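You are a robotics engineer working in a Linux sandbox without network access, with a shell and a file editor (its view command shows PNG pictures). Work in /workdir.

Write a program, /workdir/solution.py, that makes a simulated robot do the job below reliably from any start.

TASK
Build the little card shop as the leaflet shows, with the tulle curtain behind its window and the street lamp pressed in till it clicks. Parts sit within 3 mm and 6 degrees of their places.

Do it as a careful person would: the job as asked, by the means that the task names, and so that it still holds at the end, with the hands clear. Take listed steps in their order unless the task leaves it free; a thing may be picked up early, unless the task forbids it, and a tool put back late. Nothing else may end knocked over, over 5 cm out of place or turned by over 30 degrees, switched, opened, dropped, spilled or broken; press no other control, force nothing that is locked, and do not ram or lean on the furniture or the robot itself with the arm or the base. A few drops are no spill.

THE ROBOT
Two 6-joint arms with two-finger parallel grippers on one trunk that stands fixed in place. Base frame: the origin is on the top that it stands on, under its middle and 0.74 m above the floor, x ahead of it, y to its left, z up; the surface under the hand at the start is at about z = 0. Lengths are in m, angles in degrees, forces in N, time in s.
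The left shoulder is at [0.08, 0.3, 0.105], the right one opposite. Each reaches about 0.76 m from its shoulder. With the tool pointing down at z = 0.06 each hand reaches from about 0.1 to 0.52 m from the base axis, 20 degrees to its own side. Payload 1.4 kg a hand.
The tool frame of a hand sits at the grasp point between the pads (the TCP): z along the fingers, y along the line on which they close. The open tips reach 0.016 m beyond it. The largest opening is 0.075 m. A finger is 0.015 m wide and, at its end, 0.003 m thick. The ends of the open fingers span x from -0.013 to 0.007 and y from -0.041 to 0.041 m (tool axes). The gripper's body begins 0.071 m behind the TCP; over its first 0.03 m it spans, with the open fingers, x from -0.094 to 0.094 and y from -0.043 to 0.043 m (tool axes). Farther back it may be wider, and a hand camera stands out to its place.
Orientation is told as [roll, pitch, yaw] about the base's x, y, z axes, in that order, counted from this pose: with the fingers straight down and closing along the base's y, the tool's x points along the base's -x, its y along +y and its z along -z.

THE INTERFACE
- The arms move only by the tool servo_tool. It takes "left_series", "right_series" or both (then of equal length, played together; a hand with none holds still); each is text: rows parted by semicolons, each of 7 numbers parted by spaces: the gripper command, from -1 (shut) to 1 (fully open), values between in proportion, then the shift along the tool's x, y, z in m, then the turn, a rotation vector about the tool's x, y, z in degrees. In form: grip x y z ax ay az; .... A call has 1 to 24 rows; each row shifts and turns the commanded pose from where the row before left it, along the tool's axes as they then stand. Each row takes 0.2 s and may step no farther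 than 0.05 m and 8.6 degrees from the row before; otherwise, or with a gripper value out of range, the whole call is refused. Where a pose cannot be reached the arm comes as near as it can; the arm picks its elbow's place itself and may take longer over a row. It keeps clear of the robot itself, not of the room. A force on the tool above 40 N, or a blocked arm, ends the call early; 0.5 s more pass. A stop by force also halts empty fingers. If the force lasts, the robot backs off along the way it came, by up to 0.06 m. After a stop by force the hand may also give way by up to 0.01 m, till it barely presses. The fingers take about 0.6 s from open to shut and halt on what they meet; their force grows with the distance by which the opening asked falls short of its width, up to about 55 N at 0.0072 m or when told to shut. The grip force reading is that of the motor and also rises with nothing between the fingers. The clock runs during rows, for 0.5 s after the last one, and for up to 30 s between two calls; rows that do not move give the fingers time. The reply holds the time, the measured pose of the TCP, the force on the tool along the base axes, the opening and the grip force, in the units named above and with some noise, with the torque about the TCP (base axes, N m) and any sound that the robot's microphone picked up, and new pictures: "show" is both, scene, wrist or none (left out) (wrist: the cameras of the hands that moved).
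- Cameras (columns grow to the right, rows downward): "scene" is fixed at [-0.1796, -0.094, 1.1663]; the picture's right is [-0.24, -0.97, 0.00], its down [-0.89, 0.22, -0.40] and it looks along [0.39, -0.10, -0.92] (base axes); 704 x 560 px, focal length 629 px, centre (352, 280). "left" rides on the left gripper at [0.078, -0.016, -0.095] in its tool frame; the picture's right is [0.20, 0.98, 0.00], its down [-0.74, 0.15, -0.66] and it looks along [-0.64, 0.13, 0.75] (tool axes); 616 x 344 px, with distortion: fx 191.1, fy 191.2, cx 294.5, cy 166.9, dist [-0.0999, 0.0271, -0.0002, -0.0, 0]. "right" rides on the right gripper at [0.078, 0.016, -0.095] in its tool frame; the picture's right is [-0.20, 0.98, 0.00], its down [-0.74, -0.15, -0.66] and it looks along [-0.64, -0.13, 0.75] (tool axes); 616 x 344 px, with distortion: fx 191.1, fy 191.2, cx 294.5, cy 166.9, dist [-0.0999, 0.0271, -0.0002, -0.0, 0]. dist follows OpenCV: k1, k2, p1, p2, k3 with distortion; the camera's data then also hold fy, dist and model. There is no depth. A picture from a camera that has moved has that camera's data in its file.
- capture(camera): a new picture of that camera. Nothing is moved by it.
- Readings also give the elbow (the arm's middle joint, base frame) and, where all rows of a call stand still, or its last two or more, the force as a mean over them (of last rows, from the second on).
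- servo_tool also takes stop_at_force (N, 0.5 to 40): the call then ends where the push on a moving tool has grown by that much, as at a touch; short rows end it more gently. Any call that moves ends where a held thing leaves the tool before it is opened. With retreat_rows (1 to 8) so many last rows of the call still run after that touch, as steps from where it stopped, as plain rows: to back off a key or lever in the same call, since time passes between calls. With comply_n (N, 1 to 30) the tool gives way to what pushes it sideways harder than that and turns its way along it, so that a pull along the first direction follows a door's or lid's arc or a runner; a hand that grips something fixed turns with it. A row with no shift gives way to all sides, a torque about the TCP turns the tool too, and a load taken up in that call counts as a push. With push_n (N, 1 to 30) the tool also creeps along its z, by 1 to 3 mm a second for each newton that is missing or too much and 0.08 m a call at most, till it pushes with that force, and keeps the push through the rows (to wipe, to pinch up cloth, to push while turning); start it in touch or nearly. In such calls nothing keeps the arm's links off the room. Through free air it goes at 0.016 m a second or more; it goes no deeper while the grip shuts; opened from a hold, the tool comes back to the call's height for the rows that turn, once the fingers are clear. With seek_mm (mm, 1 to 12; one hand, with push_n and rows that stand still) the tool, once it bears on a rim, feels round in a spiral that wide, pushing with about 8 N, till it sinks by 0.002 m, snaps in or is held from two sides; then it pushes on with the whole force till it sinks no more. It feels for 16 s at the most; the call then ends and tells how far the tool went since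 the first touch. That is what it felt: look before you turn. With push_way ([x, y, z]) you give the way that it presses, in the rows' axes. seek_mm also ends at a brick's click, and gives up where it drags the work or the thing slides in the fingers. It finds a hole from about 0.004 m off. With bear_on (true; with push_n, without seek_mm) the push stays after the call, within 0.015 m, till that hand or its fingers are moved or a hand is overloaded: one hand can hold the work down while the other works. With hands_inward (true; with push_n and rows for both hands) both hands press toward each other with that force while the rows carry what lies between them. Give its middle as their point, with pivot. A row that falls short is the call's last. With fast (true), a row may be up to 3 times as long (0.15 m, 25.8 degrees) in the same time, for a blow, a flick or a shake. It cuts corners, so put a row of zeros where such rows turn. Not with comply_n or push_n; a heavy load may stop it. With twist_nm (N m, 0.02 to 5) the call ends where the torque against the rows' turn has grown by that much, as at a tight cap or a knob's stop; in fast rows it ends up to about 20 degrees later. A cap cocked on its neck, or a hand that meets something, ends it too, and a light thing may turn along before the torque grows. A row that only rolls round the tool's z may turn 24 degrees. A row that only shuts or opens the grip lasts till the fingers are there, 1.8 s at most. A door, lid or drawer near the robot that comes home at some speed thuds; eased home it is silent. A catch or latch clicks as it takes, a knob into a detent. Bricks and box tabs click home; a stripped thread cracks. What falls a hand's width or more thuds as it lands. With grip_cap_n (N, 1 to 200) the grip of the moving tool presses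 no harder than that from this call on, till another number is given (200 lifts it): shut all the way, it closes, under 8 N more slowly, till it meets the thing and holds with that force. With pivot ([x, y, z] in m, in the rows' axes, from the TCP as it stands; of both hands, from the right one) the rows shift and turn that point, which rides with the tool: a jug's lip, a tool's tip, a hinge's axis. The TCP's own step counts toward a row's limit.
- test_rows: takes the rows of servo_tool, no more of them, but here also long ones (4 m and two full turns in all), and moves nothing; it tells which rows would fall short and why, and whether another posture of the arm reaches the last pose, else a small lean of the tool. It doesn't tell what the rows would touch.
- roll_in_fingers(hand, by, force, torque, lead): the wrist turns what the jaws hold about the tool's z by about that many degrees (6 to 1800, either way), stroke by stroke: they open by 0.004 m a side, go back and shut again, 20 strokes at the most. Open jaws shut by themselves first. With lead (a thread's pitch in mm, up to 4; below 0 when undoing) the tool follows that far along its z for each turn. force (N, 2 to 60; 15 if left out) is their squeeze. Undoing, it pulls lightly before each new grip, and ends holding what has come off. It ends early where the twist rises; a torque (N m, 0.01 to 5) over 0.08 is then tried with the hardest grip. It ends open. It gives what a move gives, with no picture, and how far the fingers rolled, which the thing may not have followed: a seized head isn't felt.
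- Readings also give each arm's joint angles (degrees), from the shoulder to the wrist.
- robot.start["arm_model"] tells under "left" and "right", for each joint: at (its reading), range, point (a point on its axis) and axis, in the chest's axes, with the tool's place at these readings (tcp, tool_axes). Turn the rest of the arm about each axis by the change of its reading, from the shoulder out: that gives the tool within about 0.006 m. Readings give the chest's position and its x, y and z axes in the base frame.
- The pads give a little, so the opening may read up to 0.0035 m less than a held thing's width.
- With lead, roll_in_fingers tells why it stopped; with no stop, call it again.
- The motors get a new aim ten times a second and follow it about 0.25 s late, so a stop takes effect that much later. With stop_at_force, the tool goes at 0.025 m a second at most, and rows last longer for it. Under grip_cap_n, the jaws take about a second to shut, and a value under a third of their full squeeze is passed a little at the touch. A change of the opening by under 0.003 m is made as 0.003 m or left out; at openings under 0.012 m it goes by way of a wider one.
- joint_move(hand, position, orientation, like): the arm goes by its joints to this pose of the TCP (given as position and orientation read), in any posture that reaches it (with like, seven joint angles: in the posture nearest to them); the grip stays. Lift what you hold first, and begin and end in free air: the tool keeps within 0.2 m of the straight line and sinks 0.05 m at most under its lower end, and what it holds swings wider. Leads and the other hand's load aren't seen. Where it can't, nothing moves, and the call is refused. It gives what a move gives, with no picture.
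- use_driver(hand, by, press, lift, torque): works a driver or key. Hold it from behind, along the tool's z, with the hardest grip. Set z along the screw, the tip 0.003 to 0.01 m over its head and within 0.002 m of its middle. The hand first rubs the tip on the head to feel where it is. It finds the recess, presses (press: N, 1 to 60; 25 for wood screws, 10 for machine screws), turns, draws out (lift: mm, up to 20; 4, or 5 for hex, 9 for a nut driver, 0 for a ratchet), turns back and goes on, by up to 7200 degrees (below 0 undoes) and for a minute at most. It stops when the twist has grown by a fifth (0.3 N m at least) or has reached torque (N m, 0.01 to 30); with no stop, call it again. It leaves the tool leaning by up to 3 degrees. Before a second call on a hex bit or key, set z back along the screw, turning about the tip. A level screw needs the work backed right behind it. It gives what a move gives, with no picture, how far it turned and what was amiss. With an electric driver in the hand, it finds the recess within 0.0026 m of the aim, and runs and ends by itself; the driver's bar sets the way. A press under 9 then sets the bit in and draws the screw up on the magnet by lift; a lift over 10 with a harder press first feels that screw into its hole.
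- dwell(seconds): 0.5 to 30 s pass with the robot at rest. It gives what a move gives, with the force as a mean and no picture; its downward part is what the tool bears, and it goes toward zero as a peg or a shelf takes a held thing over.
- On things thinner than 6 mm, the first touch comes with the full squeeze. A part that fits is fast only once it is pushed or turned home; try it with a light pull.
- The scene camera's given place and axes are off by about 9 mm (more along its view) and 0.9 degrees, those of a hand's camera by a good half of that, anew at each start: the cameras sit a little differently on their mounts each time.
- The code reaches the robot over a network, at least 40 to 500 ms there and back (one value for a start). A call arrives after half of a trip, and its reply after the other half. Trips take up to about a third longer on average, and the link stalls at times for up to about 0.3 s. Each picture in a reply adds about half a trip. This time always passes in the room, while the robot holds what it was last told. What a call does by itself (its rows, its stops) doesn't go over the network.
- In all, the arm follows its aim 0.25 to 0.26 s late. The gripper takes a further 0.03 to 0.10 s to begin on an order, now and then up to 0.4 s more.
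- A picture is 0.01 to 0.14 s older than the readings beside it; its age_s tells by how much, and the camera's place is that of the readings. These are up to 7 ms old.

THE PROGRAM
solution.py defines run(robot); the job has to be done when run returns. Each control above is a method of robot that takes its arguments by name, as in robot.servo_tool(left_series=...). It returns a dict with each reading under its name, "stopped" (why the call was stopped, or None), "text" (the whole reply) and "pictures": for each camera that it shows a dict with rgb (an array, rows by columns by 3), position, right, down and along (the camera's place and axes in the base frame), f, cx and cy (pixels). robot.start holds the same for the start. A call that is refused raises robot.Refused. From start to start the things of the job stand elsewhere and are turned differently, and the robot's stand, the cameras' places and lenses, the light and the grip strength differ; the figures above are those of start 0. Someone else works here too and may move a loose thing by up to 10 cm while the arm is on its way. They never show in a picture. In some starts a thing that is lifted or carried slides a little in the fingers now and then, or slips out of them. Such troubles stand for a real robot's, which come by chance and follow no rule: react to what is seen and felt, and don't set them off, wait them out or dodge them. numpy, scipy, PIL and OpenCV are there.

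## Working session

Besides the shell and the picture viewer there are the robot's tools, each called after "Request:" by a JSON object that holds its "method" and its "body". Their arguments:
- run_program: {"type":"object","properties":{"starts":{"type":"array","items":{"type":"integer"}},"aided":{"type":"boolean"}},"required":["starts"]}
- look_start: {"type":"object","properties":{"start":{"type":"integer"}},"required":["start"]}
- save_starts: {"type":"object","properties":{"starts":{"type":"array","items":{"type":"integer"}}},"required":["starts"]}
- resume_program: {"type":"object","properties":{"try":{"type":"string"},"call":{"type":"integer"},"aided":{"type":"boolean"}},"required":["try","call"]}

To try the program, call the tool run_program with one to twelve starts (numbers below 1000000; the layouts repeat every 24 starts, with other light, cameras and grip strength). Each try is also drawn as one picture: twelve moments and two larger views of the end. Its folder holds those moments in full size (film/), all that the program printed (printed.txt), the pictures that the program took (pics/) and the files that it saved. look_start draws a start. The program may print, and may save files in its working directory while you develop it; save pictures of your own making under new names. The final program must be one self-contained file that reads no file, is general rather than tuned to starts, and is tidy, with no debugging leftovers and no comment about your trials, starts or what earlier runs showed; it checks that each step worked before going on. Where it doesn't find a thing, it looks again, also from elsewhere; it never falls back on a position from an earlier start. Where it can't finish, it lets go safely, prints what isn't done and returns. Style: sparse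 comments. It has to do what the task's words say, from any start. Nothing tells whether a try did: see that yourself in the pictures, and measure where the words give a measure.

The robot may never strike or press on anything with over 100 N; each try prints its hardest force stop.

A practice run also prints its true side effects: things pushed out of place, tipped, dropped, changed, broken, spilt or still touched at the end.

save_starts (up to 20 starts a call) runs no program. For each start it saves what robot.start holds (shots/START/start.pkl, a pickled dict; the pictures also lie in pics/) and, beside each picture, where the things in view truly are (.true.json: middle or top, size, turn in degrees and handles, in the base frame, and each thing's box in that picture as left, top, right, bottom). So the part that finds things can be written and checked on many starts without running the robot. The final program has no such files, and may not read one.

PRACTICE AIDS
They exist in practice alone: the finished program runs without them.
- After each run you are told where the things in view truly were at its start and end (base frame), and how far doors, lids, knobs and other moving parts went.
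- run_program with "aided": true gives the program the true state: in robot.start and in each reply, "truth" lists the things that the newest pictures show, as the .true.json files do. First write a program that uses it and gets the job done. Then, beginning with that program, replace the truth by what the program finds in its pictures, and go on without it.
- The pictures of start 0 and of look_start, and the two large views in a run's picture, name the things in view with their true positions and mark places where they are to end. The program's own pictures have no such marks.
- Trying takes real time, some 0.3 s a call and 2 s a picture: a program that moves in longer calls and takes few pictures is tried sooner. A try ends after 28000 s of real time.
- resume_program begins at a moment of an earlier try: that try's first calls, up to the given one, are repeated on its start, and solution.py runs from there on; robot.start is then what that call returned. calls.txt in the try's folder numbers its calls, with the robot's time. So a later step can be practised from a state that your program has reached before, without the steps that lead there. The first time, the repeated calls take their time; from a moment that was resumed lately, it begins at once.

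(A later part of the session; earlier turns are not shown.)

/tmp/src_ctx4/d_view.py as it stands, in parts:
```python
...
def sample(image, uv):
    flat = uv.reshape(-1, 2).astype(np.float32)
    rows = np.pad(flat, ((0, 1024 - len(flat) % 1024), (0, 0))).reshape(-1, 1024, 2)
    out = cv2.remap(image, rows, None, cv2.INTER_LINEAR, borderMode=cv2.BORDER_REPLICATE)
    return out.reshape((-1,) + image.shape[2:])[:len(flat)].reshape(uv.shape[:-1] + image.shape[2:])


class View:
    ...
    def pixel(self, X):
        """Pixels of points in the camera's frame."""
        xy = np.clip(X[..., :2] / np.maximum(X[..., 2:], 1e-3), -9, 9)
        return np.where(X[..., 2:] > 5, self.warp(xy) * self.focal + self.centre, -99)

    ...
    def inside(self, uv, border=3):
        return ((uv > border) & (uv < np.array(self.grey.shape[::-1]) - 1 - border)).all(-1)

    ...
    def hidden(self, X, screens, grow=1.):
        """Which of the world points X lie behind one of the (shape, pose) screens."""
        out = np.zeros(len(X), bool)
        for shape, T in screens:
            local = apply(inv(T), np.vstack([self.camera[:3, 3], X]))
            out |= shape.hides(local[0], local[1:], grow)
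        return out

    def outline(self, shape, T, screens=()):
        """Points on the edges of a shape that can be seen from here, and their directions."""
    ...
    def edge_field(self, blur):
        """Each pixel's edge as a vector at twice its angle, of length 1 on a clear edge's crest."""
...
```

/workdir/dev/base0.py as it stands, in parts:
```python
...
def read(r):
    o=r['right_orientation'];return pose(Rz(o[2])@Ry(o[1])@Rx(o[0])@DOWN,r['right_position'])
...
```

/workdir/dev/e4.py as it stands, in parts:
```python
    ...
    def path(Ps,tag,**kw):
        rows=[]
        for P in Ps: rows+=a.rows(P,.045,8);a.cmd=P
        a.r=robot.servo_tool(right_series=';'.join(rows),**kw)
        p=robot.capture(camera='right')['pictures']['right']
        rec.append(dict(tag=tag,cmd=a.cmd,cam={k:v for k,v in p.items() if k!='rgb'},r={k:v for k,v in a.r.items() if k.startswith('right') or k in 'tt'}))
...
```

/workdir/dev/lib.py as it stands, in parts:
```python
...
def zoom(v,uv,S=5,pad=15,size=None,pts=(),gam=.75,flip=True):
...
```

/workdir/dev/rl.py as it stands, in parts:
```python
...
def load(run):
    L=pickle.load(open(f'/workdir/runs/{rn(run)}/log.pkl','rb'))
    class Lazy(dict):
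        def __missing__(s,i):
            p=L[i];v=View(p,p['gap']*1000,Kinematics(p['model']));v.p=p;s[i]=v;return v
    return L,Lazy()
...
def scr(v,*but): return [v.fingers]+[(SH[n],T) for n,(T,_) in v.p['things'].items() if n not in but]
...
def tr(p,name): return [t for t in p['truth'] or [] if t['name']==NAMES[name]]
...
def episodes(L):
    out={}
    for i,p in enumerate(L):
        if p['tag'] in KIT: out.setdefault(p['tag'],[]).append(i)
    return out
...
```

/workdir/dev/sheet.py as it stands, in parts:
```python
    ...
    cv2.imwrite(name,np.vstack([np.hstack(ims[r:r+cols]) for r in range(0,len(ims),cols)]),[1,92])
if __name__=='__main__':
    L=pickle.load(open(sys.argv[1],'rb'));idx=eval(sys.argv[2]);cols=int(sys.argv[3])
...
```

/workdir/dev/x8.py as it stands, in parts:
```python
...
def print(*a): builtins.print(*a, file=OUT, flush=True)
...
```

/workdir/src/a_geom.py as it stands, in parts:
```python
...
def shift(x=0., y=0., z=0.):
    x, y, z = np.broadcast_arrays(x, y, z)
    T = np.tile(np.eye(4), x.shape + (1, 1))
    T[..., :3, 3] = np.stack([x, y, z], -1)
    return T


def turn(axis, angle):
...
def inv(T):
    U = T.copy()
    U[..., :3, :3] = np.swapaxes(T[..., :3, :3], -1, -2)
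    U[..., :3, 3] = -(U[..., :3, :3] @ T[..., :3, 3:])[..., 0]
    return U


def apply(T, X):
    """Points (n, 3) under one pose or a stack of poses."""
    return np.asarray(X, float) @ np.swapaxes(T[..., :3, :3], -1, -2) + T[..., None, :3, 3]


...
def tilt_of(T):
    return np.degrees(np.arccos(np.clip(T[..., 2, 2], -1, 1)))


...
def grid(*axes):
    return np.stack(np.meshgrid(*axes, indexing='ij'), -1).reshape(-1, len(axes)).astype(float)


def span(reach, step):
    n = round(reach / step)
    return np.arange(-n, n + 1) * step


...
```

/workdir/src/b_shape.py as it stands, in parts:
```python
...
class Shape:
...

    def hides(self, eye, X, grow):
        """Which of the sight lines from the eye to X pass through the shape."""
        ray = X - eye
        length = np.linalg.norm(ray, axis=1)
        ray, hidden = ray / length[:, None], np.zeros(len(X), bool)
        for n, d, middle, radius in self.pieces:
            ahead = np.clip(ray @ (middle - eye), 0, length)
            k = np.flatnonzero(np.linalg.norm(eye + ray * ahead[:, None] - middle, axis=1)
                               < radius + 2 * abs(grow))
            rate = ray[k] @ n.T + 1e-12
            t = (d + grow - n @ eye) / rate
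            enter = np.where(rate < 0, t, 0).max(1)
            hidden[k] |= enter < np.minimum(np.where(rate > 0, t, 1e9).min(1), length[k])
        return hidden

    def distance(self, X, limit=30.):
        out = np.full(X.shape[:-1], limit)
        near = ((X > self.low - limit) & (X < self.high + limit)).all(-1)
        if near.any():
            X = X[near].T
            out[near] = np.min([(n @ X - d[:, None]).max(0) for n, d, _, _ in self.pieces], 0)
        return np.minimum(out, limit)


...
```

```bash
cd /workdir && cat dev/hook.py dev/x6.py dev/x7.py dev/x8.py dev/resume.py dev/rl.py dev/lib.py mk.sh; cat /tmp/e1.py /tmp/e2.py; ls runs
```

```text
# ================================================================ dev
import pickle, time
np.set_printoptions(precision=2, suppress=True, linewidth=170)
LOG = []; TAG = ['']; TRUTH = {}
NAMES = {'counter': 'little shop counter', 'dress form': 'little dress form', 'lamp': 'little street lamp', 'roof': 'lattice roof',
         'chimney': 'brick chimney', 'left pot': 'little rose pot', 'right pot': 'little rose pot', 'curtain': 'tulle curtain',
         'rear wall': 'striped rear wall', 'left wall': 'short side wall', 'right wall': 'short side wall', 'gate': 'arched gate',
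         'front wall': 'shop front wall', 'sign': 'roof sign', 'plinth': 'shop plinth'}
B = [None]


def note_truth(r):
    d = {}
    for t in r.get('truth') or []:
        T = shift(t['centre'][0] * 1000, t['centre'][1] * 1000, t['foot_top_z'][0] * 1000) @ turn('z', t['yaw'])
        if not any(np.linalg.norm(T - U) < 3 for U, _ in d.get(t['name'], [])):
            d.setdefault(t['name'], []).append((T, t))
    TRUTH.update(d)
    return d


def _look(self):
    r = self.robot.capture(camera='right'); p = dict(r['pictures']['right']); note_truth(r); b = B[0]
    v = View(p, self.gap, self.model); v.index = len(LOG)
    p.update(tag=TAG[0], gap=self.gap / 1000, truth=r.get('truth'), q=self.q, aim=self.aim, model=self.model.values,
             things={t.name: (t.pose, t.local if t is b.load else None) for t in [b.plinth, b.rack] + b.parts if t.local is not None and (t.base is not b.rack or b.rack.local is not None)}, n=COUNT[0], site=b.site.pose if b.load else None, shown=getattr(b, 'shown', None))
    LOG.append(p)
    return v
Arm.look = _look


def save():
    pickle.dump(LOG, open('log.pkl', 'wb'))


def true_in_plinth(name, near=None):
    P = TRUTH['shop plinth'][0][0]
    l = [(vector(inv(P) @ T)[[0, 1, 2, 5]], t['tilt']) for T, t in TRUTH.get(NAMES[name], [])]
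    return l if near is None or not l else min(l, key=lambda x: np.linalg.norm(x[0][:2] - near[:2, 3]))


def extra(r):
    return [l[:230] for l in r['text'].split('\n') if not l.startswith(('left', 'chest', 'right_', 't:', 'truth', 'right joints'))]


CALLS = []; STATES = {}; RESUME = None; COUNT = [0]


class Spy:
    def __init__(self, robot): self._r = robot
    def __getattr__(self, k):
        f = getattr(self._r, k)
        if k not in ('servo_tool', 'capture', 'joint_move', 'dwell'): return f
        def g(**kw):
            COUNT[0] += 1
            r = f(**kw)
            if k != 'capture':
                CALLS.append(dict(n=COUNT[0], kind=k, tag=TAG[0], t=r['t'], force=r['right_ft_force'], torque=r['right_wrist_torque'], gap=r['right_finger_gap'], extra=extra(r), stopped=r['stopped'],
                                  joints=r['right_joint angles'], opts={a: v for a, v in kw.items() if a != 'right_series'}))
                if r['stopped'] or CALLS[-1]['extra']: print('   !! call', COUNT[0], r['stopped'], CALLS[-1]['extra'])
            return r
        return g


_send = Arm.send
def _send2(self, path, **o):
    _send(self, path, **o); CALLS[-1].update(aim=self.aim.copy(), q=self.q.copy(), sag=self.sag.copy())
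Arm.send = _send2


def snapshot(b):
    a = b.arm
    STATES[COUNT[0]] = pickle.loads(pickle.dumps(dict(n=COUNT[0], tag=TAG[0], model=a.model.values, arm={k: getattr(a, k) for k in ('aim', 'sag', 'opening', 'in_step')}, load=b.load and b.load.name,
        b={k: v for k, v in vars(b).items() if k in ('shown', 'grip', 'margin')}, truth=TRUTH,
        things={t.name: ('arm' if t.base is a else t.base and t.base.name, t.local) for t in [b.plinth, b.rack] + b.parts},
        site=b.load and (b.site.host and b.site.host.name, b.site.mouth, b.site.depth, b.site.yaw))))
    return COUNT[0]


def restore(b, S):
    a = b.arm; a.model = Kinematics(S['model']); vars(a).update(S['arm']); vars(b).update(S['b']); COUNT[0] = S['n']; TRUTH.update(S['truth'])
    by = {t.name: t for t in [b.plinth, b.rack] + b.parts}; by['arm'] = a; by[None] = None
    for n, (base, local) in S['things'].items(): by[n].base, by[n].local = by[base], local
    if S['site']: b.site = Site(by[S['site'][0]], *S['site'][1:])
    b.load = by[S['load']]; b.in_hand = []


def save():
    pickle.dump(LOG, open('log.pkl', 'wb')); pickle.dump((CALLS, STATES), open('calls.pkl', 'wb'))

import builtins
def print(*a): builtins.print(*a, file=OUT, flush=True)

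def wrap_print(name, show, cls=Builder, before=False):
    f = getattr(cls, name)
    def g(self, *a, **k):
        if before: show(self, *a)
        r = f(self, *a, **k)
        if not before: show(self, *a)
        return r
    setattr(cls, name, g)
def rel(b): return vector(inv(b.site.pose) @ b.load.pose)
def F(b): return b.arm.reply['right_ft_force']
wrap_print('lower', lambda b, h: print('   lower %.0f' % h, rel(b), 'F', F(b)))
wrap_print('steady', lambda b, p, s: print('   steady', (inv(p.home.pose) @ b.arm.pose)[:3, 3], 'F', F(b)))
wrap_print('check_load', lambda b, v: print('   load', len(LOG) - 1, '%.2f %.2f' % b.slide[:2], b.slide[2]))
wrap_print('track_plinth', lambda b, v: print('   plinth', vector(b.plinth.pose)[[0, 1, 2, 5]], np.array(v.dbg).round(2)))
wrap_print('locate', lambda b, t, *a: print('   locate', t.name, len(LOG) - 1, '%.2f' % b.support, vector(t.pose)[[0, 1, 2, 5]]))
wrap_print('search', lambda b, t, *a: print('   search', t.name, '%.2f %.2f' % b.found))
wrap_print('press', lambda a, p, f: print('   press', f, rel(B[0]), 'F', F(B[0])), Arm)
wrap_print('pick', lambda b, p, g: print('==', p.name, 'cost %.1f' % b.cost, 'tilt %.0f' % np.degrees(np.arcsin(g[2, 0])), g[:3, 3], 'pic', len(LOG), 'call', COUNT[0]), before=True)
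wrap_print('pick', lambda b, p, g: print(' gap %.1f force %.0f' % (b.arm.gap, b.arm.reply['right_grip_force']), 'call', snapshot(b)))
wrap_print('take', lambda b, p, g: print('   take', vector(b.shown @ g), vector(p.local @ g)))
wrap_print('enter', lambda b: snapshot(b))


def run(robot):
    global OUT; OUT = open('dev.txt', 'w')
    robot = Spy(robot); b = B[0] = Builder(robot); arm = b.arm; out = []
    try:
        if RESUME: restore(b, RESUME)
        else: TAG[0] = 'survey'; b.survey()
        for part in b.parts:
            if part.base is part.home.host: continue
            TAG[0] = part.name; snapshot(b)
            b.install(part); TAG[0] = 'after ' + part.name; v = arm.look(); b.watch([part.pose[:3, 3] + [0, 0, 30]], 170, 240)
            if TRUTH:
                t = true_in_plinth(part.name, inv(b.plinth.pose) @ part.pose)
                print(' true', t, 'want', vector(inv(b.plinth.pose) @ part.pose)[[0, 1, 2, 5]], 'curtain', true_in_plinth('curtain', np.eye(4))[1], 'gate', true_in_plinth('gate', np.eye(4))[1])
    except (Trouble, robot.Refused) as e:
        print('TROUBLE', e); arm.look()
    except Exception:
        import traceback; print('CRASH', traceback.format_exc())
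    finally:
        save(); OUT.close()

import pickle, time
def run(robot):
    arm = Arm(robot); rng = np.random.default_rng(int(abs(robot.start['right_position'][0]) * 1e5)); out = []; t0 = time.time()
    while len(out) < 450 and time.time() - t0 < 300:
        r, a, z = rng.uniform(50, 190), rng.uniform(-100, 50), rng.uniform(22, 130)
        T = shift(*BASE) @ turn('z', a) @ shift(r, 0, z) @ turn('z', rng.uniform(-180, 180)) @ turn('y', rng.uniform(-45, 45)) @ turn('x', rng.uniform(-30, 30) * (rng.random() < .3)) @ DOWN
        q = MOTORS.joints(T)
        if MOTORS.room(q) < 1: continue
        gap = rng.choice([10, 40])
        c = Space(MOTORS, [], gap).clearance(q)[0]
        if not -8 < c < 50: continue
        mid = np.r_[q[0], 25, 100, 55, q[4:]]
        path = np.vstack([np.linspace(arm.q, mid, 8), np.linspace(mid, q, 9)[1:]]); P = MOTORS.pose(path)
        rows = ['%.4f %.6f %.6f %.6f %.4f %.4f %.4f' % (gap / 37.5 - 1, *v[:3] / 1000, *v[3:]) for v in vector(inv(P[:-1]) @ P[1:])]
        try: text = robot.test_rows(right_series=';'.join(rows))['text']
        except robot.Refused as e: text = 'REFUSED ' + str(e)
        out.append((q, gap, c, text, path))
    pickle.dump(out, open('rows.pkl', 'wb'))

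import builtins
def print(*a): builtins.print(*a, file=OUT, flush=True)
def save(): pickle.dump((CALLS, STATES), open('calls.pkl', 'wb'))
def tl(b, name):
    b.arm.look(); LOG.clear(); t = true_in_plinth(name, np.eye(4)); home = {'curtain': -8, 'gate': -39}[name]
    return '%+3d(y%+.1f yaw%+.0f)' % (t[1], t[0][1] - home, wrap(t[0][3] * 2) / 2)

def twist(b, angle):
    arm = b.arm; T = b.load.pose
    goal = shift(*T[:3, 3]) @ turn('z', angle - wrap(2 * (yaw_of(T) - yaw_of(b.site.pose))) / 2) @ shift(*-T[:3, 3]) @ T
    arm.go([b.carry_to(U) for U in straight(T, goal, 2)], free=False)

def bump(b, speed):
    arm = b.arm; arm.opening = 26
    for side in (0, 180):
        H = b.plinth.pose @ shift(-72, 62, 108) @ turn('z', side) @ DOWN
        if arm.model.room(arm.model.joints(H)) > 4: break
    way = b.way_down(H, H[:3, 3]); b.travel(way[0]); b.track_plinth(arm.look())
    H = b.plinth.pose @ shift(-72, 62, 108) @ turn('z', side) @ DOWN; arm.go(b.way_down(H, H[:3, 3]))
    for a, c in ((0, 9), (9, -9), (-9, 0)):
        ys = np.linspace(a, c, int(abs(c - a) / speed / .2) + 2)[1:]
        arm.go([b.joints(H @ shift(y=y), H[:3, 3]) for y in ys], free=False)
    b.rise(); b.watch([apply(b.plinth.pose, [(0, -20, 40)])[0]], 170, 240); b.track_plinth(arm.look())

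def run(robot):
    global OUT; OUT = open('dev.txt', 'w')
    robot = Spy(robot); b = B[0] = Builder(robot); arm = b.arm
    try:
        b.survey(); cards = [p for p in b.parts if p.shape in (CURTAIN, GATE)]
        k0 = int(abs(robot.start['right_position'][0]) * 1e5)
        for trial in range(5):
            angle, eased = [(0, 1), (3, 1), (3, 0), (5, 1), (5, 2)][(trial + k0) % 5]; line = []
            for part in cards:
                try:
                    if part.base is b.rack:
                        b.fetch(part); part.grasp = None
                    else:
                        g = inv(part.loc); H = part.pose @ g; arm.opening = 36
                        b.travel(b.way_down(H, H[:3, 3])[0]); b.track_plinth(arm.look()); H = part.pose @ g
                        arm.go(b.way_down(H, H[:3, 3])); arm.fingers(0); arm.ease(); b.site = part.site
                        b.load, b.grip = part, arm.gap; part.base, part.local = arm, inv(arm.pose) @ part.pose; part.local = frame(vector(part.local @ g) * [1, 0, 1, 0, 1, 0]) @ inv(g); b.shown = part.local
                        arm.go(arm.model.joints(straight(arm.pose, shift(z=16) @ arm.pose, 4))); b.rise()
                    b.line_up(); b.enter(); b.push_home(); part.site = b.site
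                    if not hasattr(part, 'loc'): part.loc = part.local
                    if eased == 2: arm.ease()
                    if angle: twist(b, angle)
                    r0 = vector(inv(b.site.pose) @ part.pose)
                    if eased: arm.ease(); arm.ease()
                    r = vector(inv(b.site.pose) @ part.pose); t0 = tl(b, part.name)
                    arm.fingers(14); b.load, part.base, part.local = None, b.site.host, b.site.local
                    t1 = tl(b, part.name); b.rise(); t2 = tl(b, part.name)
                    print('  ', part.name, angle, eased, r0[[1, 3, 5]], r[[1, 2, 3, 5]], t0, t1, t2)
                except Trouble as e: print('   trouble', e); raise
            for speed in (10, 25):
                bump(b, speed); line += [tl(b, p.name) for p in cards]
            print('BUMP', angle, eased, *line)
    except Exception:
        import traceback; print('CRASH', traceback.format_exc())
    finally:
        save(); OUT.close()
"""usage: resume.py RUN CALL -> dev/_state.py"""
import sys,pickle,glob,base64
C,S=pickle.load(open(glob.glob(f'/workdir/runs/{sys.argv[1]}*/calls.pkl')[0],'rb'))
print(sorted(S))
open('/workdir/dev/_state.py','w').write('\nimport base64\nRESUME = pickle.loads(base64.b64decode(%r))\n'%base64.b64encode(pickle.dumps(S[int(sys.argv[2])])))
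from lib import *
def rn(run):
    a=run.strip('/').split('_');return glob.glob('/workdir/runs/%03d_*%s'%(int(a[0]),'start'+a[1].replace('start','') if len(a)>1 else ''))[0].split('/')[-1]
def load(run):
    L=pickle.load(open(f'/workdir/runs/{rn(run)}/log.pkl','rb'))
    class Lazy(dict):
        def __missing__(s,i):
            p=L[i];v=View(p,p['gap']*1000,Kinematics(p['model']));v.p=p;s[i]=v;return v
    return L,Lazy()
def calls(run): return pickle.load(open(f'/workdir/runs/{rn(run)}/calls.pkl','rb'))[0]
_pl=Thing('plinth',PLINTH);KIT={p.name:p for p in kit(_pl,Thing('rack',RACK))};SH={n:p.shape for n,p in KIT.items()};SH.update(plinth=PLINTH,rack=RACK)
def scr(v,*but): return [v.fingers]+[(SH[n],T) for n,(T,_) in v.p['things'].items() if n not in but]
def whole(v,names,S=2.9):
    pts=[]
    for n,col in zip(names,[(0,255,0),(255,0,255),(0,255,255),(255,255,0)]*4):
        T=v.p['things'][n][0];p,_=v.outline(SH[n],T,scr(v,n));pts.append((v.pixel(apply(inv(v.camera)@T,p)),col))
    return zoom(v,np.array([[0,0],[615,343]]),S=S,pad=0,pts=pts)
NAMES = {'counter': 'little shop counter', 'dress form': 'little dress form', 'lamp': 'little street lamp', 'roof': 'lattice roof',
         'chimney': 'brick chimney', 'left pot': 'little rose pot', 'right pot': 'little rose pot', 'curtain': 'tulle curtain',
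         'rear wall': 'striped rear wall', 'left wall': 'short side wall', 'right wall': 'short side wall', 'gate': 'arched gate',
         'front wall': 'shop front wall', 'sign': 'roof sign', 'plinth': 'shop plinth'}
def tr(p,name): return [t for t in p['truth'] or [] if t['name']==NAMES[name]]
def true_centre(p,name):
    """true centre of the held part in my world, by way of the plinth"""
    P=tr(p,'plinth');t=tr(p,name)
    if not P or not t: return None
    t=max(t,key=lambda t:t['centre'][2]);P=P[0];Pt=shift(P['centre'][0]*1000,P['centre'][1]*1000,0)@turn('z',P['yaw'])
    return apply(p['things']['plinth'][0]@inv(Pt),[np.array(t['centre'])*1000])[0]
def episodes(L):
    out={}
    for i,p in enumerate(L):
        if p['tag'] in KIT: out.setdefault(p['tag'],[]).append(i)
    return out
def true_local(L,V,name,idx):
    """true centre in the hand frame"""
    c=[apply(inv(V[i].hand),[true_centre(L[i],name)])[0] for i in idx if L[i]['things'][name][1] is not None and i>=idx[0]+5 and true_centre(L[i],name) is not None]
    return np.mean(c,0) if c else None
SURVEYS=['020_start%d/'%s for s in (1,2,3,4,9,11,14,16,18,21,22,23)]
def survey(run):
    """views re-placed with the calibrated model, and true poses in my world"""
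    L=pickle.load(open(glob.glob(f'/workdir/runs/{run}log.pkl')[0],'rb'));m=Kinematics(L[19]['model'])
    V=[View(p,p['gap']*1000,m) for p in L[:19]];T={}
    for p in L[:20]:
        for t in p['truth'] or []:
            U=shift(t['centre'][0]*1000,t['centre'][1]*1000,t['foot_top_z'][0]*1000)@turn('z',t['yaw'])
            l=T.setdefault(t['name'],[]);k=[i for i,W in enumerate(l) if np.linalg.norm(W-U)<3]
            if not k: l.append(U)
    P=L[19]['things']['plinth'][0];Q=T['shop plinth'][-1]
    a=np.angle(complex(*(P[:2,3]-BASE[:2]))/complex(*(Q[:2,3]-BASE[:2])),deg=True);A=shift(*BASE)@turn('z',a)@shift(*-BASE);A=P@inv(Q)
    out={n:[A@U for U in T.get(NAMES[n],[])] for n in NAMES}
    out['rack']=[A@level(T['shop front wall'][0],0)@shift(0,-56)];out['plinth']=[P]
    return V,out,m
import sys,pickle,glob,time
sys.path.insert(0,'/workdir/dev')
for _f in sorted(glob.glob('/workdir/src/[a-y]_*.py')): exec(compile(open(_f).read(),_f,'exec'))
np.set_printoptions(precision=2,suppress=True,linewidth=190)
from sheet import sheet
def zoom(v,uv,S=5,pad=15,size=None,pts=(),gam=.75,flip=True):
    lo=np.floor(uv.min(0)-pad).astype(int);hi=np.ceil(uv.max(0)+pad).astype(int)
    if size: c=(lo+hi)/2;S=min(size[0]/(hi[0]-lo[0]),size[1]/(hi[1]-lo[1]));lo=c-np.array(size)/S/2;wh=size
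    else: wh=tuple(((hi-lo)*S).astype(int))
    A=np.array([[S,0,-lo[0]*S],[0,S,-lo[1]*S]],float)
    if flip: A=-A;A[:,2]+=np.array(wh)-1
    im=cv2.warpAffine((255*(v.rgb[...,::-1]/255)**gam).astype(np.uint8),A,tuple(int(x) for x in wh),flags=cv2.INTER_CUBIC)
    for P,col in pts:
        for p in P@A[:,:2].T+A[:,2]: cv2.circle(im,tuple((p*16).astype(int).tolist()),12,col,-1,cv2.LINE_AA,4)
    return im
def param_fit(build,x,sig,groups,reaches=(4,2.5,2,1.5,1.5),h=.05):
    """build(x)->Shape ; groups: list of dict(T,prior,spread,sights). joint fit of shape params and poses"""
    x=np.array(x,float)+np.random.default_rng(0).uniform(.002,.01,len(x));x0=x.copy();n=len(x);N=n+6*len(groups);sig=np.array(sig,float)
    for reach in reaches:
        S=build(x);JJ=[];OO=[]
        dP=[]
        for i in range(n):
            # same sampling for the nudged shape
            S2=build(x+1e-5*np.eye(n)[i]);dP.append((S2.points-S.points)/1e-5 if S2.points.shape==S.points.shape else (S.points-build(x-1e-5*np.eye(n)[i]).points)/1e-5)
        dP=np.array(dP);tree=cKDTree(S.points)
        for g,G in enumerate(groups):
            for view,car,scr in G['sights']:
                T=car@G['T'];p,al=view.outline(S,T,scr)
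                if not len(p): continue
                uv,nr,ln=view.project_edges(T,p,al);off,c=view.find_edges(uv,nr,reach);k=tree.query(p)[1];A=inv(view.camera)@T
                J=np.zeros((len(p),N));J[:,:n]=((view.pixel(apply(A,p+h*dP[:,k]))-uv)*nr).sum(-1).T/h
                J[:,n+6*g:n+6*g+6]=((view.pixel(apply(A@frame(h*np.eye(6)),p))-uv)*nr).sum(-1).T/h
                JJ.append(J);OO.append(np.c_[off,c*ln,ln])
        J=np.vstack(JJ);off,w0,ln=np.vstack(OO).T
        s=np.concatenate([sig]+[G['spread'] for G in groups]);d=np.concatenate([x-x0]+[vector(inv(G['prior'])@G['T']) for G in groups]);st=np.zeros(N)
        for sc in np.array([1,.6,.4,.3,.3])*reach:
            w=w0/(1+((off-J@st)/sc)**2)**2;H=J.T*w@J+np.diag(1/s**2);st=np.linalg.solve(H,J.T*w@off-d/s**2)
        x=x+st[:n]
        for g,G in enumerate(groups): G['T']=G['T']@frame(st[n+6*g:n+6*g+6])
    print('support %.2f'%((w0*(np.abs(off-J@st)<.7)).sum()/ln.sum()),'x',x,'\n   sd',np.sqrt(np.diag(np.linalg.inv(H)))[:n])
    return x
def overlay(view,S,T,scr=(),size=(380,380),pad=8,every=1):
    p,al=view.outline(S,T,scr);uv=view.pixel(apply(inv(view.camera)@T,p))
    if not len(uv): return np.zeros(size[::-1]+(3,),np.uint8)
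    return zoom(view,uv,size=size,pad=pad,pts=[(uv[::every],(0,255,0))])
#!/bin/bash
cd /workdir; cat src/[a-y]_*.py "$@" > solution.py; python -c "import solution" && wc -l solution.py
import sys; sys.path.insert(0,'/workdir/dev')
from rl import *
import re
for run in sys.argv[1:]:
    L,V=load(run);txt=open(f'runs/{rn(run)}/dev.txt').read();print(run)
    for name,idx in episodes(L).items():
        blk=''.join(b for b in txt.split('== ') if b.startswith(name));tries=len(re.findall(r'lower (-2|75|-4) ',blk))
        held=[i for i in idx if L[i]['things'][name][1] is not None];E=[]
        for i in held[2:]:
            p=L[i];T,loc=p['things'][name];c=true_centre(p,name);t=tr(p,name)
            if c is None: continue
            S=p['site'];e=S[:3,:3].T@(c-apply(T,[(0,0,SH[name].high[2]/2)])[0]);t=max(t,key=lambda t:t['centre'][2])
            E.append('%d:(%.1f %.1f %.1f t%d/%.0f)'%(i,*e,t['tilt'],tilt_of(T)))
        ch=[(i,vector(L[i]['things'][name][1]@inv(L[j]['things'][name][1])).round(1)[[0,2,4]].tolist()) for j,i in zip(held[1:],held[2:]) if np.abs(L[i]['things'][name][1]-L[j]['things'][name][1]).max()>.01]
        if tries>1 or ch or len(sys.argv)<3: print('  %-10s tries %2d'%(name,tries),*E[1:4],'chg',ch[:3])
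        V.clear()
    del L,V
import sys; sys.path.insert(0,'/workdir/dev')
from rl import *
# true slide: true centre in the hand, against the pose at the grasp
for run in sys.argv[1:]:
    L,V=load(run);out=[]
    for name,idx in episodes(L).items():
        held=[i for i in idx if L[i]['things'][name][1] is not None]
        if not held: continue
        loc=L[held[min(1,len(held)-1)]]['things'][name][1];H={'left pot':32,'right pot':32}.get(name,SH[name].high[2]);E=[]
        for i in held[:6]:
            t=tr(L[i],name);T=V[i].hand@loc
            if not t: E.append('  ?');continue
            t=min(t,key=lambda t:np.linalg.norm(np.array(t['centre'])*1000-T[:3,3]))
            E.append('%4.0f/%2.0f'%(t['centre'][2]*1000-apply(T,[(0,0,H/2)])[0,2],t['tilt']-tilt_of(T)))
        if len(E)>3 and any(abs(float(e.split('/')[0]))>2 or abs(float(e.split('/')[1]))>2 for e in E[1:4] if '/' in e): print(run,'%-10s'%name,held[0],*E)
        V.clear()
003_start8
004_start2
005_start2
006_start19
006_start2
006_start7
007_start7
007_start9
008_start7
009_start12
009_start2
009_start7
009_start9
010_start7
011_start7
012_start7
013_start7
014_start7
015_start7
016_start7
017_start7
018_start7
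019_start0
019_start7
020_start1
020_start11
020_start14
020_start16
020_start18
020_start2
020_start21
020_start22
020_start23
020_start3
020_start4
020_start9
021_start0
021_start1
021_start7
022_start0
022_start1
022_start10
022_start11
022_start2
022_start3
022_start4
022_start5
022_start6
022_start7
022_start8
022_start9
023_start2
023_start4
023_start6
024_start1
024_start10
024_start3
024_start5
024_start7
024_start8
```

View /workdir/start0/pics/000_scene.png

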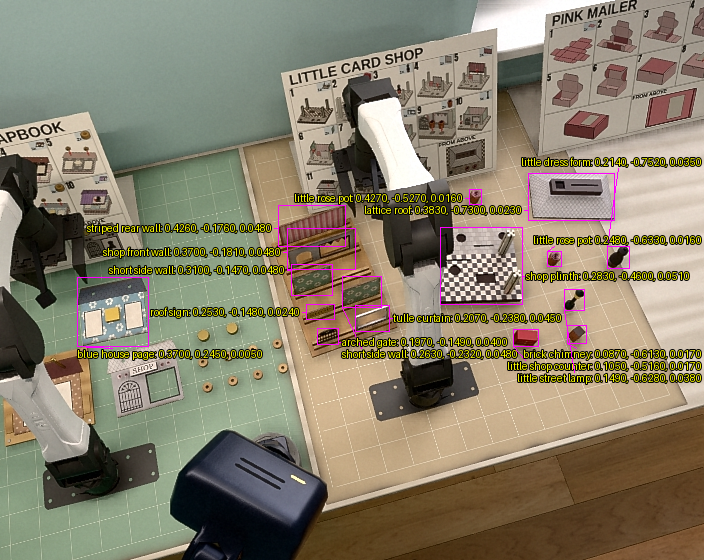

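```bash
cd /workdir && ls; ls runs/022_start1 runs/022_start1/film; du -sh runs; df -h . | tail -1; free -m; cat runs/022_start1/dev.txt | cut -c1-170 | sed -n 1,400p | grep -v "plinth \[" | head -150
```

```text
dev
kin0.py
mk.sh
pics
runs
shots
solution.py
src
start0
t1.py
t2.py
t3.py
t4.py
t5.py
t6.py
t7.py
t8.py
t9.py
v
runs/022_start1:
calls.pkl
calls.txt
dev.txt
film
film.png
log.pkl
pics
printed.txt
solution.py

runs/022_start1/film:
00_0s.png
01_41s.png
02_93s.png
03_157s.png
04_221s.png
05_314s.png
06_440s.png
07_607s.png
08_790s.png
09_975s.png
10_1145s.png
11_1301s.png
3.6G	runs
/dev/vda        252G  5.1G   77G   7% /
               total        used        free      shared  buff/cache   available
Mem:            3984         336        3677          13         188        3648
Swap:              0           0           0
   search rack 0.50 0.52
   search roof 0.75 0.65
   search counter 0.77 0.77
   search dress form 0.58 0.66
   search left pot 0.81 0.61
   search right pot 0.86 0.57
   search lamp 0.59 0.72
   search chimney 0.78 0.63
   locate rack 22 0.45 [ 313.33 -172.99    0.02  -89.61]
   locate counter 24 0.80 [  98.29 -510.26    0.13   31.41]
   locate dress form 26 0.66 [  81.51 -628.33    0.35   -0.  ]
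   locate left pot 28 0.71 [ 147.08 -686.09    0.11   -0.  ]
   locate right pot 30 0.71 [ 158.08 -464.12    0.27   -0.  ]
   locate lamp 32 0.76 [ 230.99 -756.46    0.17   -0.  ]
   locate roof 34 0.71 [ 302.54 -580.61   -0.14  -93.71]
   locate chimney 36 0.74 [ 367.9  -757.46   -0.06  -41.48]
== counter cost 0.3 tilt -5 [ 0.  0. 36.] pic 37 call 90
   locate counter 37 0.88 [  97.81 -510.63    0.12   30.71]
   locate counter 38 0.69 [  98.76 -510.58   -0.04   31.3 ]
   take [-0.79  0.2  -1.04  0.18 -0.18  0.06] [-0.79  0.2  -1.04  0.18 -0.18  0.06]
   load 40 0.62 0.66 [-0.75  1.5  -1.  ]
 gap 18.9 force 55 call 101
   load 41 0.45 0.50 [-0.75  0.75 -1.  ]
   load 42 0.50 0.50 [-0.75  0.75  0.  ]
   load 43 0.52 0.52 [0. 0. 0.]
   lower -2 [ 0.95  0.18 -0.73  0.09  0.07 -0.24] F [0.5, -0.2, 4.1]
   press 6 [ 1.1  -0.03 -1.14  0.19  0.06 -0.25] F [0.7, -0.4, 7.3]
 true (array([-34.41,  34.06,   8.  , 180.  ]), 0) want [ -34.   34.    8. -180.] curtain 2 gate 0
== dress form cost 0.1 tilt -5 [ 0.  0. 54.] pic 46 call 126
   locate dress form 46 0.72 [  80.22 -629.25    0.37   -0.  ]
   locate dress form 47 0.71 [  80.11 -629.19    0.41   -0.  ]
   take [-1.27 -0.06 -0.66  0.08 -0.65  0.  ] [-1.27 -0.06 -0.66  0.08 -0.65  0.  ]
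   load 49 0.42 0.42 [0. 0. 0.]
 gap 17.4 force 55 call 137
   load 50 0.34 0.34 [0. 0. 0.]
   load 51 0.36 0.36 [0. 0. 0.]
   load 52 0.32 0.32 [0. 0. 0.]
   lower -2 [-0.19 -1.22 -0.7  -0.06 -0.07 -0.34] F [0.2, -0.6, 3.4]
   press 6 [ 0.3  -2.08 -1.19 -0.16 -0.06 -0.34] F [-0.1, -1.0, 7.3]
 true (array([26.57, 13.34,  8.  , 37.  ]), 0) want [  26.   14.    8. -165.] curtain 2 gate 0
== curtain cost 0.6 tilt -0 [18.  0. 77.] pic 55 call 165
   locate rack 55 0.65 [ 313.11 -172.61    0.3   -89.67]
   locate rack 56 0.58 [ 313.24 -173.39    0.62  -89.79]
   take [ 1.62  0.08 -0.82  0.59 -0.28  0.09] [ 1.33  0.   -0.83 -0.   -0.27  0.  ]
   load 58 0.49 0.49 [0. 0. 0.]
 gap 2.1 force 55 call 176
   load 59 0.45 0.45 [ 0.  0. -1.]
   load 60 0.43 0.46 [-1.5  1.5 -2. ]
   load 61 0.43 0.44 [-0.75  0.75 -2.  ]
   lower -2 [ 0.63 -0.09  0.56 -0.05 -0.1  -0.05] F [1.3, -0.8, 4.2]
   press 6 [ 1.36 -0.28 -0.34 -0.05 -0.11 -0.15] F [-1.6, 0.9, 5.1]
   steady [-16.43   6.05  84.7 ] F [0.7, 0.5, -0.5]
 true (array([ 25.42,  -1.92,   8.  , 180.  ]), 11) want [  26.   -8.    8. -180.] curtain 11 gate 0
== rear wall cost 0.2 tilt -10 [ 0.  0. 66.] pic 64 call 201
   locate rack 64 0.50 [ 312.55 -170.88   -0.14  -89.59]
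   locate rack 65 0.50 [ 312.57 -170.61   -0.18  -89.43]
   take [-3.93  0.03 -0.2   0.07 -0.   -0.  ] [-0.78  0.   -0.19 -0.   -0.03  0.  ]
   load 67 0.47 0.48 [0.   0.75 0.  ]
 gap 2.1 force 55 call 212
   load 68 0.33 0.41 [4.5 0.  0. ]
   load 69 0.45 0.45 [0. 0. 0.]
   load 70 0.41 0.41 [0. 0. 0.]
   lower 75 [-0.13 -0.4  82.43 -0.02  1.23 -0.11] F [-0.6, -0.6, 7.1]
   lower 89 [ 0.16 -0.12 88.88  0.01  0.34  0.08] F [-1.6, -0.7, -1.3]
   lower 75 [-0.54  0.24 82.63 -0.03  1.24 -0.01] F [-0.3, -0.3, 5.8]
   lower 89 [ 0.47  0.6  89.48  0.01  0.34 -0.02] F [-2.2, -0.5, -2.0]
   lower 75 [-1.37  0.88 82.64  0.25  1.13  0.34] F [1.5, 0.6, 5.4]
   lower 89 [ 0.31  1.13 89.16  0.28 -0.18  0.02] F [-0.9, 0.3, -1.8]
   load 71 0.42 0.44 [0.   0.75 0.  ]
   lower 75 [ 3.33 -0.25 74.84  0.09 -0.29  0.08] F [2.1, -0.4, 0.6]
   lower -3 [ 3.63  0.12 -0.14  0.11  0.11  0.08] F [1.5, -0.5, 5.3]
   press 6 [ 4.03  0.24 -0.52  0.11  0.01 -0.02] F [2.0, -0.5, 7.8]
 true (array([  0.51,  61.52,  16.  , 180.  ]), 0) want [   0.   62.   16. -180.] curtain 11 gate 0
== left wall cost 2.2 tilt -10 [ 0.  0. 70.] pic 74 call 271
   locate rack 74 0.55 [ 312.52 -171.65   -0.23  -89.57]
   locate rack 75 0.52 [ 312.81 -172.23   -0.4   -89.62]
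   take [ 0.85 -0.07 -0.34  0.09 -0.13 -0.07] [ 0.17  0.   -0.34 -0.   -0.13  0.  ]
   load 77 0.59 0.59 [0. 0. 0.]
 gap 2.1 force 54 call 283
   load 78 0.57 0.57 [-0.75  0.    0.  ]
   load 79 0.55 0.55 [0. 0. 0.]
   load 80 0.55 0.55 [0. 0. 0.]
   lower 75 [ 0.1   0.46 75.26 -0.02 -0.12  0.17] F [0.5, -1.2, 0.9]
   lower -3 [ 0.55  0.32 -0.41  0.18 -0.13  0.03] F [0.5, 0.1, 4.4]
   press 6 [ 0.21  1.04 -0.74  0.2   0.08  0.03] F [-0.2, 0.1, 6.7]
 true (array([-72.02,  20.37,  16.  ,  90.  ]), 0) want [-72.  20.  16.  90.] curtain 11 gate 0
== right wall cost 3.2 tilt -10 [ 0.  0. 70.] pic 83 call 304
   locate rack 83 0.65 [ 312.86 -171.48    0.03  -89.51]
   locate rack 84 0.57 [ 313.22 -172.7     0.12  -89.71]
   take [ 0.99  0.01 -0.5   0.12  0.02 -0.06] [ 0.81  0.   -0.5  -0.    0.02  0.  ]
   load 86 0.57 0.57 [0. 0. 0.]
 gap 2.1 force 55 call 316
   load 87 0.47 0.49 [-0.75  0.   -1.  ]
   load 88 0.50 0.51 [-0.75  0.   -1.  ]
   load 89 0.43 0.45 [-0.75  0.   -1.  ]
   lower 75 [ 0.13 -0.49 74.95  0.1  -0.18  0.  ] F [2.1, -0.2, 1.9]
   lower -3 [ 0.64 -0.56  0.14 -0.09 -0.17 -0.06] F [0.1, 0.8, 4.9]
   press 6 [-0.16  0.1  -0.57  0.02  0.03 -0.08] F [-1.8, 0.1, 6.9]
 true (array([73.1 , 20.06, 16.  , 90.  ]), 0) want [72. 20. 16. 90.] curtain 11 gate 0
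== gate cost 0.1 tilt -5 [ 0.  0. 60.] pic 92 call 341
   locate rack 92 0.64 [ 313.15 -171.29   -0.48  -89.66]
   locate rack 93 0.63 [ 313.16 -171.76   -0.7   -89.62]
   take [ 0.21 -0.   -1.69  0.09 -0.56  0.  ] [ 0.37  0.   -1.69 -0.   -0.56  0.  ]
   load 95 0.53 0.53 [0. 0. 0.]
 gap 2.1 force 55 call 353
   load 96 0.42 0.42 [0. 0. 0.]
   load 97 0.33 0.33 [ 0.  0. -1.]
   load 98 0.37 0.39 [ 0.75  5.25 -2.  ]
   lower -2 [-0.1   0.15 -1.08 -0.13 -0.16 -0.05] F [1.7, -1.2, 4.9]
   press 6 [ 0.21  0.08 -1.48 -0.13 -0.16 -0.05] F [-0.5, 1.0, 6.7]
   steady [-0.21 -4.42 73.03] F [-0.4, 1.2, -0.4]
 true (array([-38.41, -39.98,   8.  , 180.  ]), 1) want [ -38.  -39.    8. -180.] curtain 11 gate 1
== front wall cost 2.6 tilt -5 [-32.   0.  76.] pic 101 call 388
   locate rack 101 0.67 [ 312.61 -172.08   -0.49  -89.56]
   locate rack 102 0.60 [ 313.05 -173.27   -0.42  -89.61]
   take [-0.86  0.05 -1.5   0.12  0.27 -0.03] [-1.    0.   -1.49  0.    0.26  0.  ]
   load 104 0.56 0.57 [0. 0. 1.]
 gap 2.1 force 55 call 400
   load 105 0.60 0.60 [-0.75  0.    0.  ]
   load 106 0.59 0.59 [ 0.   -0.75  0.  ]
   load 107 0.61 0.61 [0. 0. 0.]
   lower 75 [ 1.09  0.18 75.33 -0.03 -0.2   0.22] F [1.3, 0.2, 1.0]
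   lower -3 [ 0.93  0.67  1.43 -0.04 -0.4   0.22] F [-0.1, -0.3, 6.6]
   press 6 [ 0.61  0.54  0.46 -0.25 -0.49  0.2 ] F [-0.9, -0.6, 7.0]
 true (array([ -0.3, -22.2,  16. ,   0. ]), 0) want [  0. -22.  16.   0.] curtain 11 gate 0
== left pot cost 1.3 tilt -0 [ 0.  0. 27.] pic 110 call 426
   locate left pot 110 0.67 [ 147.46 -686.72    0.12   -0.  ]
   locate left pot 111 0.61 [ 148.31 -686.77    0.17   -0.  ]
   take [-1.67 -0.16  0.51  0.32  0.02  0.  ] [-1.67 -0.16  0.51  0.32  0.02  0.  ]
   load 113 0.46 0.47 [ 0.    0.75 -1.  ]
 gap 21.3 force 56 call 437
   load 114 0.53 0.53 [0. 0. 0.]
   load 115 0.05 0.38 [-4.5 -3.  -2. ]
   load 116 0.00 0.00 [0. 0. 0.]
   lower -2 [ 0.62  0.98  9.76  0.18 -0.18  0.1 ] F [-0.7, -0.3, 8.0]
   lower 12 [ 1.01  2.26 15.37  0.1  -0.3   0.1 ] F [-1.1, -0.1, -0.6]
   lower -2 [ 0.01  0.46  9.86  0.16 -0.08  0.1 ] F [2.3, -1.6, 11.1]
   lower 12 [-1.14 -1.27 12.78 -0.21  0.24 -0.  ] F [-0.9, 0.6, 0.5]
   lower -2 [ 2.62  0.87  9.75  0.26 -0.47  0.2 ] F [-0.1, -1.4, 10.5]
   lower 12 [ 1.25 -0.24 14.87 -0.14 -0.05  0.2 ] F [-1.4, 0.3, -1.5]
   load 117 0.00 0.00 [0. 0. 0.]
   lower -2 [-1.4   1.01  9.86  0.19 -0.24  0.06] F [0.4, -1.6, 10.0]
   lower 12 [-2.73 -1.12 12.78 -0.3   0.16  0.06] F [-0.6, 0.1, -1.5]
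   lower -2 [ 0.73  2.42  9.65  0.32 -0.32  0.36] F [1.5, -1.9, 10.7]
   lower 12 [ 0.08  1.63 14.06 -0.04 -0.09  0.26] F [-1.0, 0.3, 0.4]
   lower -2 [ 1.27  0.59  9.93  0.45 -0.39  0.16] F [1.8, -2.2, 10.2]
   lower 12 [-0.94 -1.97 12.66 -0.16  0.09  0.16] F [-1.1, 0.4, -1.0]
   load 118 0.00 0.00 [0. 0. 0.]
   lower -2 [ 4.05  2.07  9.75  0.36 -0.28 -0.04] F [1.2, -2.5, 9.7]
   lower 12 [ 3.61  2.   14.66  0.23 -0.11  0.36] F [-0.4, 0.1, -0.3]
```

```bash
cd /workdir && cp -r src /tmp/src_ctx6 && python - <<'E'
import re
p='src/b_shape.py';s=open(p).read()
old=s[s.index('    def hides(self, eye, X, grow):'):s.index('    def distance(self')]
new='''    def depth(self, eye, X, grow):
        """How far along the sight lines from the eye to X the shape is met, as a share of them."""
        ray = X - eye
        length = np.linalg.norm(ray, axis=1)
        ray, met = ray / length[:, None], length.copy()
        for n, d, middle, radius in self.pieces:
            ahead = np.clip(ray @ (middle - eye), 0, length)
            k = np.flatnonzero(np.linalg.norm(eye + ray * ahead[:, None] - middle, axis=1)
                               < radius + 2 * abs(grow))
            rate = ray[k] @ n.T + 1e-12
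            t = (d + grow - n @ eye) / rate
            enter = np.where(rate < 0, t, 0).max(1)
            met[k] = np.where(enter < np.minimum(np.where(rate > 0, t, 1e9).min(1), met[k]), enter, met[k])
        return met / length

    def hides(self, eye, X, grow):
        return self.depth(eye, X, grow) < 1

'''
open(p,'w').write(s.replace(old,new))
E
cat > /tmp/s1.py <<'E'
import sys; sys.path.insert(0,'/workdir/dev')
from rl import *
class Imprint:
    def __init__(self, view, shape, T, screens):
        field = view.edge_field(.7)
        uv = np.argwhere(np.linalg.norm(field, axis=2) > .45)[:, ::-1]
        uv = uv[view.inside(uv)]
        local = inv(T) @ view.camera
        depth = 400 * shape.depth(local[:3, 3], apply(local, view.ray(uv) * 400), .6)
        X = view.ray(uv) * depth[:, None]
        k = depth < 400
        k[k] = ~view.hidden(apply(view.camera, X[k]), screens, 1.5)
        self.points, self.edges = apply(local, X[k]), field[uv[k, 1], uv[k, 0]]
        step = len(self.points) // 500 + 1
        self.points, self.edges = self.points[::step], self.edges[::step]
    def match(self, view, poses):
        seen = sample(view.edge_field(.7), view.pixel(apply(inv(view.camera) @ poses, self.points)))
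        return (seen * self.edges).sum((-1, -2)) / ((self.edges ** 2).sum() + 3)
def follow(im, view, shown, down):
    def poses(s): return view.hand @ shift(*(s[:, 1:2] * down + s[:, :1] * np.cross([0, 1, 0], down)).T) @ turn('y', s[:, 2]) @ shown
    S = grid(span(1.5, 1.5), np.arange(-2, 13), span(8, 1))
    sc = im.match(view, poses(S)); still = sc[(np.abs(S) < .1).all(1)][0]
    pen = lambda S: np.linalg.norm(S * [.02, .004, .004], axis=1)
    b = S[(sc - pen(S)).argmax()]
    S = b + grid(span(1, .25), span(1, .25), span(1, .25)); sc = im.match(view, poses(S)); k = (sc - pen(S)).argmax()
    return still, sc[k], S[k]
if __name__ == '__main__':
  for run in sys.argv[1:]:
    L,V=load(run)
    for name,idx in episodes(L).items():
        held=[i for i in idx if L[i]['things'][name][1] is not None]
        if len(held)<2: continue
        shown=L[held[1]]['shown'];loc=L[held[1]]['things'][name][1];v=V[held[0]];t0=time.time()
        im=Imprint(v,SH[name],v.hand@shown,scr(v,name));H={'left pot':32,'right pot':32}.get(name,SH[name].high[2]);E=[];big=False
        for i in held[1:6]:
            a,b,s=follow(im,V[i],shown,-shown[:3,2]);t=tr(L[i],name);T=V[i].hand@loc;u='?'
            if t:
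                t=min(t,key=lambda t:np.linalg.norm(np.array(t['centre'])*1000-T[:3,3]));dz=t['centre'][2]*1000-apply(T,[(0,0,H/2)])[0,2];dt=t['tilt']-tilt_of(T);u='%.0f/%.0f'%(dz,dt);big|=abs(dz)>2.5 or dt>2.5
            E.append('%.2f %.2f (%.1f %.1f %.1f) %s |'%(a,b,*s,u));big|=b>a+.06
        if big or len(sys.argv)<3: print(run,'%-10s'%name,held[0],len(im.points),*E)
        V.clear()
E
python /tmp/s1.py 22_1; python /tmp/s1.py 21_0
```

```text
22_1 counter    39 335 0.96 0.96 (0.0 0.0 0.0) -0/-0 | 0.62 0.62 (0.0 0.0 0.0) -0/0 | 0.67 0.67 (0.0 0.0 0.0) 1/-0 | 0.68 0.68 (0.0 0.0 0.0) -0/-0 |
22_1 dress form 48 227 0.89 0.89 (0.0 0.0 0.0) 0/1 | 0.63 0.63 (0.0 0.0 0.0) -0/-0 | 0.62 0.62 (0.0 0.0 0.0) 0/-0 | 0.50 0.50 (0.0 0.0 0.0) -0/0 |
22_1 curtain    57 227 0.76 0.76 (0.0 0.0 0.0) -1/0 | 0.57 0.57 (0.0 0.0 0.0) -1/-1 | 0.44 0.45 (0.0 0.2 0.0) -1/-0 | 0.47 0.47 (0.0 0.2 0.0) -1/-0 |
22_1 rear wall  66 421 0.82 0.82 (0.0 0.0 0.0) -0/-0 | 0.86 0.86 (0.0 0.0 0.0) -1/0 | 0.86 0.86 (0.0 0.0 0.0) -1/-0 | 0.85 0.85 (0.0 0.0 0.0) -1/-0 | 0.86 0.86 (0.0 0.0 0.0) 0/0 |
22_1 left wall  76 415 0.81 0.81 (0.0 0.0 0.0) 1/-0 | 0.91 0.91 (0.0 0.0 0.0) 1/0 | 0.85 0.85 (0.0 0.0 0.0) 1/-0 | 0.86 0.86 (0.0 0.0 0.0) 0/-0 |
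22_1 right wall 85 390 0.89 0.89 (0.0 0.0 0.0) -0/-0 | 0.81 0.81 (0.0 0.0 0.0) 0/0 | 0.76 0.76 (0.0 0.0 0.0) 0/-0 | 0.74 0.74 (0.0 0.0 0.0) -0/0 |
22_1 gate       94 200 0.85 0.85 (0.0 0.0 0.0) 1/0 | 0.57 0.57 (0.0 0.0 0.0) 1/-0 | 0.60 0.60 (0.0 0.0 0.0) 1/-0 | 0.58 0.58 (0.0 0.0 0.0) 1/-0 |
22_1 front wall 103 386 0.88 0.88 (0.0 0.0 0.0) -2/1 | 0.78 0.78 (0.0 0.0 0.0) -2/2 | 0.79 0.79 (0.0 0.0 0.0) -1/1 | 0.81 0.81 (0.0 0.0 0.0) -2/0 |
22_1 left pot   112 227 0.84 0.84 (0.0 0.0 0.0) -0/1 | 0.66 0.66 (0.0 0.0 0.0) -0/1 | 0.01 0.09 (0.2 8.0 3.0) 0/1 | 0.00 0.00 (0.0 0.0 0.0) 0/1 | 0.01 0.01 (0.0 0.5 -0.8) -0/0 |
22_1 right pot  125 266 0.93 0.93 (0.0 0.0 0.0) -1/-0 | 0.72 0.72 (0.0 0.0 0.0) 0/1 | 0.15 0.31 (0.2 10.5 -5.0) 0/1 | 0.20 0.29 (0.2 0.2 3.8) -0/0 |
22_1 lamp       134 220 0.99 0.99 (0.0 0.0 0.0) 0/-0 | 0.90 0.90 (0.0 0.0 0.0) 1/-0 | 0.77 0.77 (0.0 0.0 0.0) 2/0 | 0.75 0.75 (0.0 0.0 0.0) 2/-0 |
22_1 roof       144 481 0.92 0.92 (0.0 0.0 0.0) 0/-0 | 0.93 0.93 (0.0 0.0 0.0) 0/1 | 0.92 0.92 (0.0 0.0 0.0) -0/-0 | 0.93 0.93 (0.0 0.0 0.0) -0/-0 |
22_1 chimney    153 478 0.96 0.96 (0.0 0.0 0.0) -1/-0 | 0.86 0.86 (0.0 0.0 0.0) 0/0 | 0.86 0.86 (0.0 0.0 0.0) -0/1 | 0.87 0.87 (0.0 0.0 0.0) 0/1 |
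22_1 sign       162 134 0.68 0.68 (0.0 0.0 0.0) -1/-1 | 0.67 0.67 (0.0 0.0 0.0) -1/-2 | 0.77 0.77 (0.0 0.0 0.0) -1/1 | 0.74 0.74 (0.0 0.0 0.0) -0/-1 |Traceback (most recent call last):
  File "/tmp/s1.py", line 33, in <module>
    shown=L[held[1]]['shown'];loc=L[held[1]]['things'][name][1];v=V[held[0]];t0=time.time()
          ~~~~~~~~~~^^^^^^^^^
KeyError: 'shown'
```

```bash
cd /workdir && cat > /tmp/s2.py <<'E'
import sys; sys.path.insert(0,'/workdir/dev')
from rl import *
L,V=load(sys.argv[1]);name=sys.argv[2];ims=[]
for i in map(int,sys.argv[3:]):
    v=V[i];T=v.p['things'][name][0];p,_=v.outline(SH[name],T,[v.fingers]);uv=v.pixel(apply(inv(v.camera)@T,p))
    ims.append(zoom(v,uv,size=(400,400),pad=30,pts=[(uv[::3],(0,255,0))]))
cv2.imwrite('/tmp/a.png',np.hstack(ims))
E
python /tmp/s2.py 22_1 "left pot" 112 114 115 116
```

```text
(no output)
```

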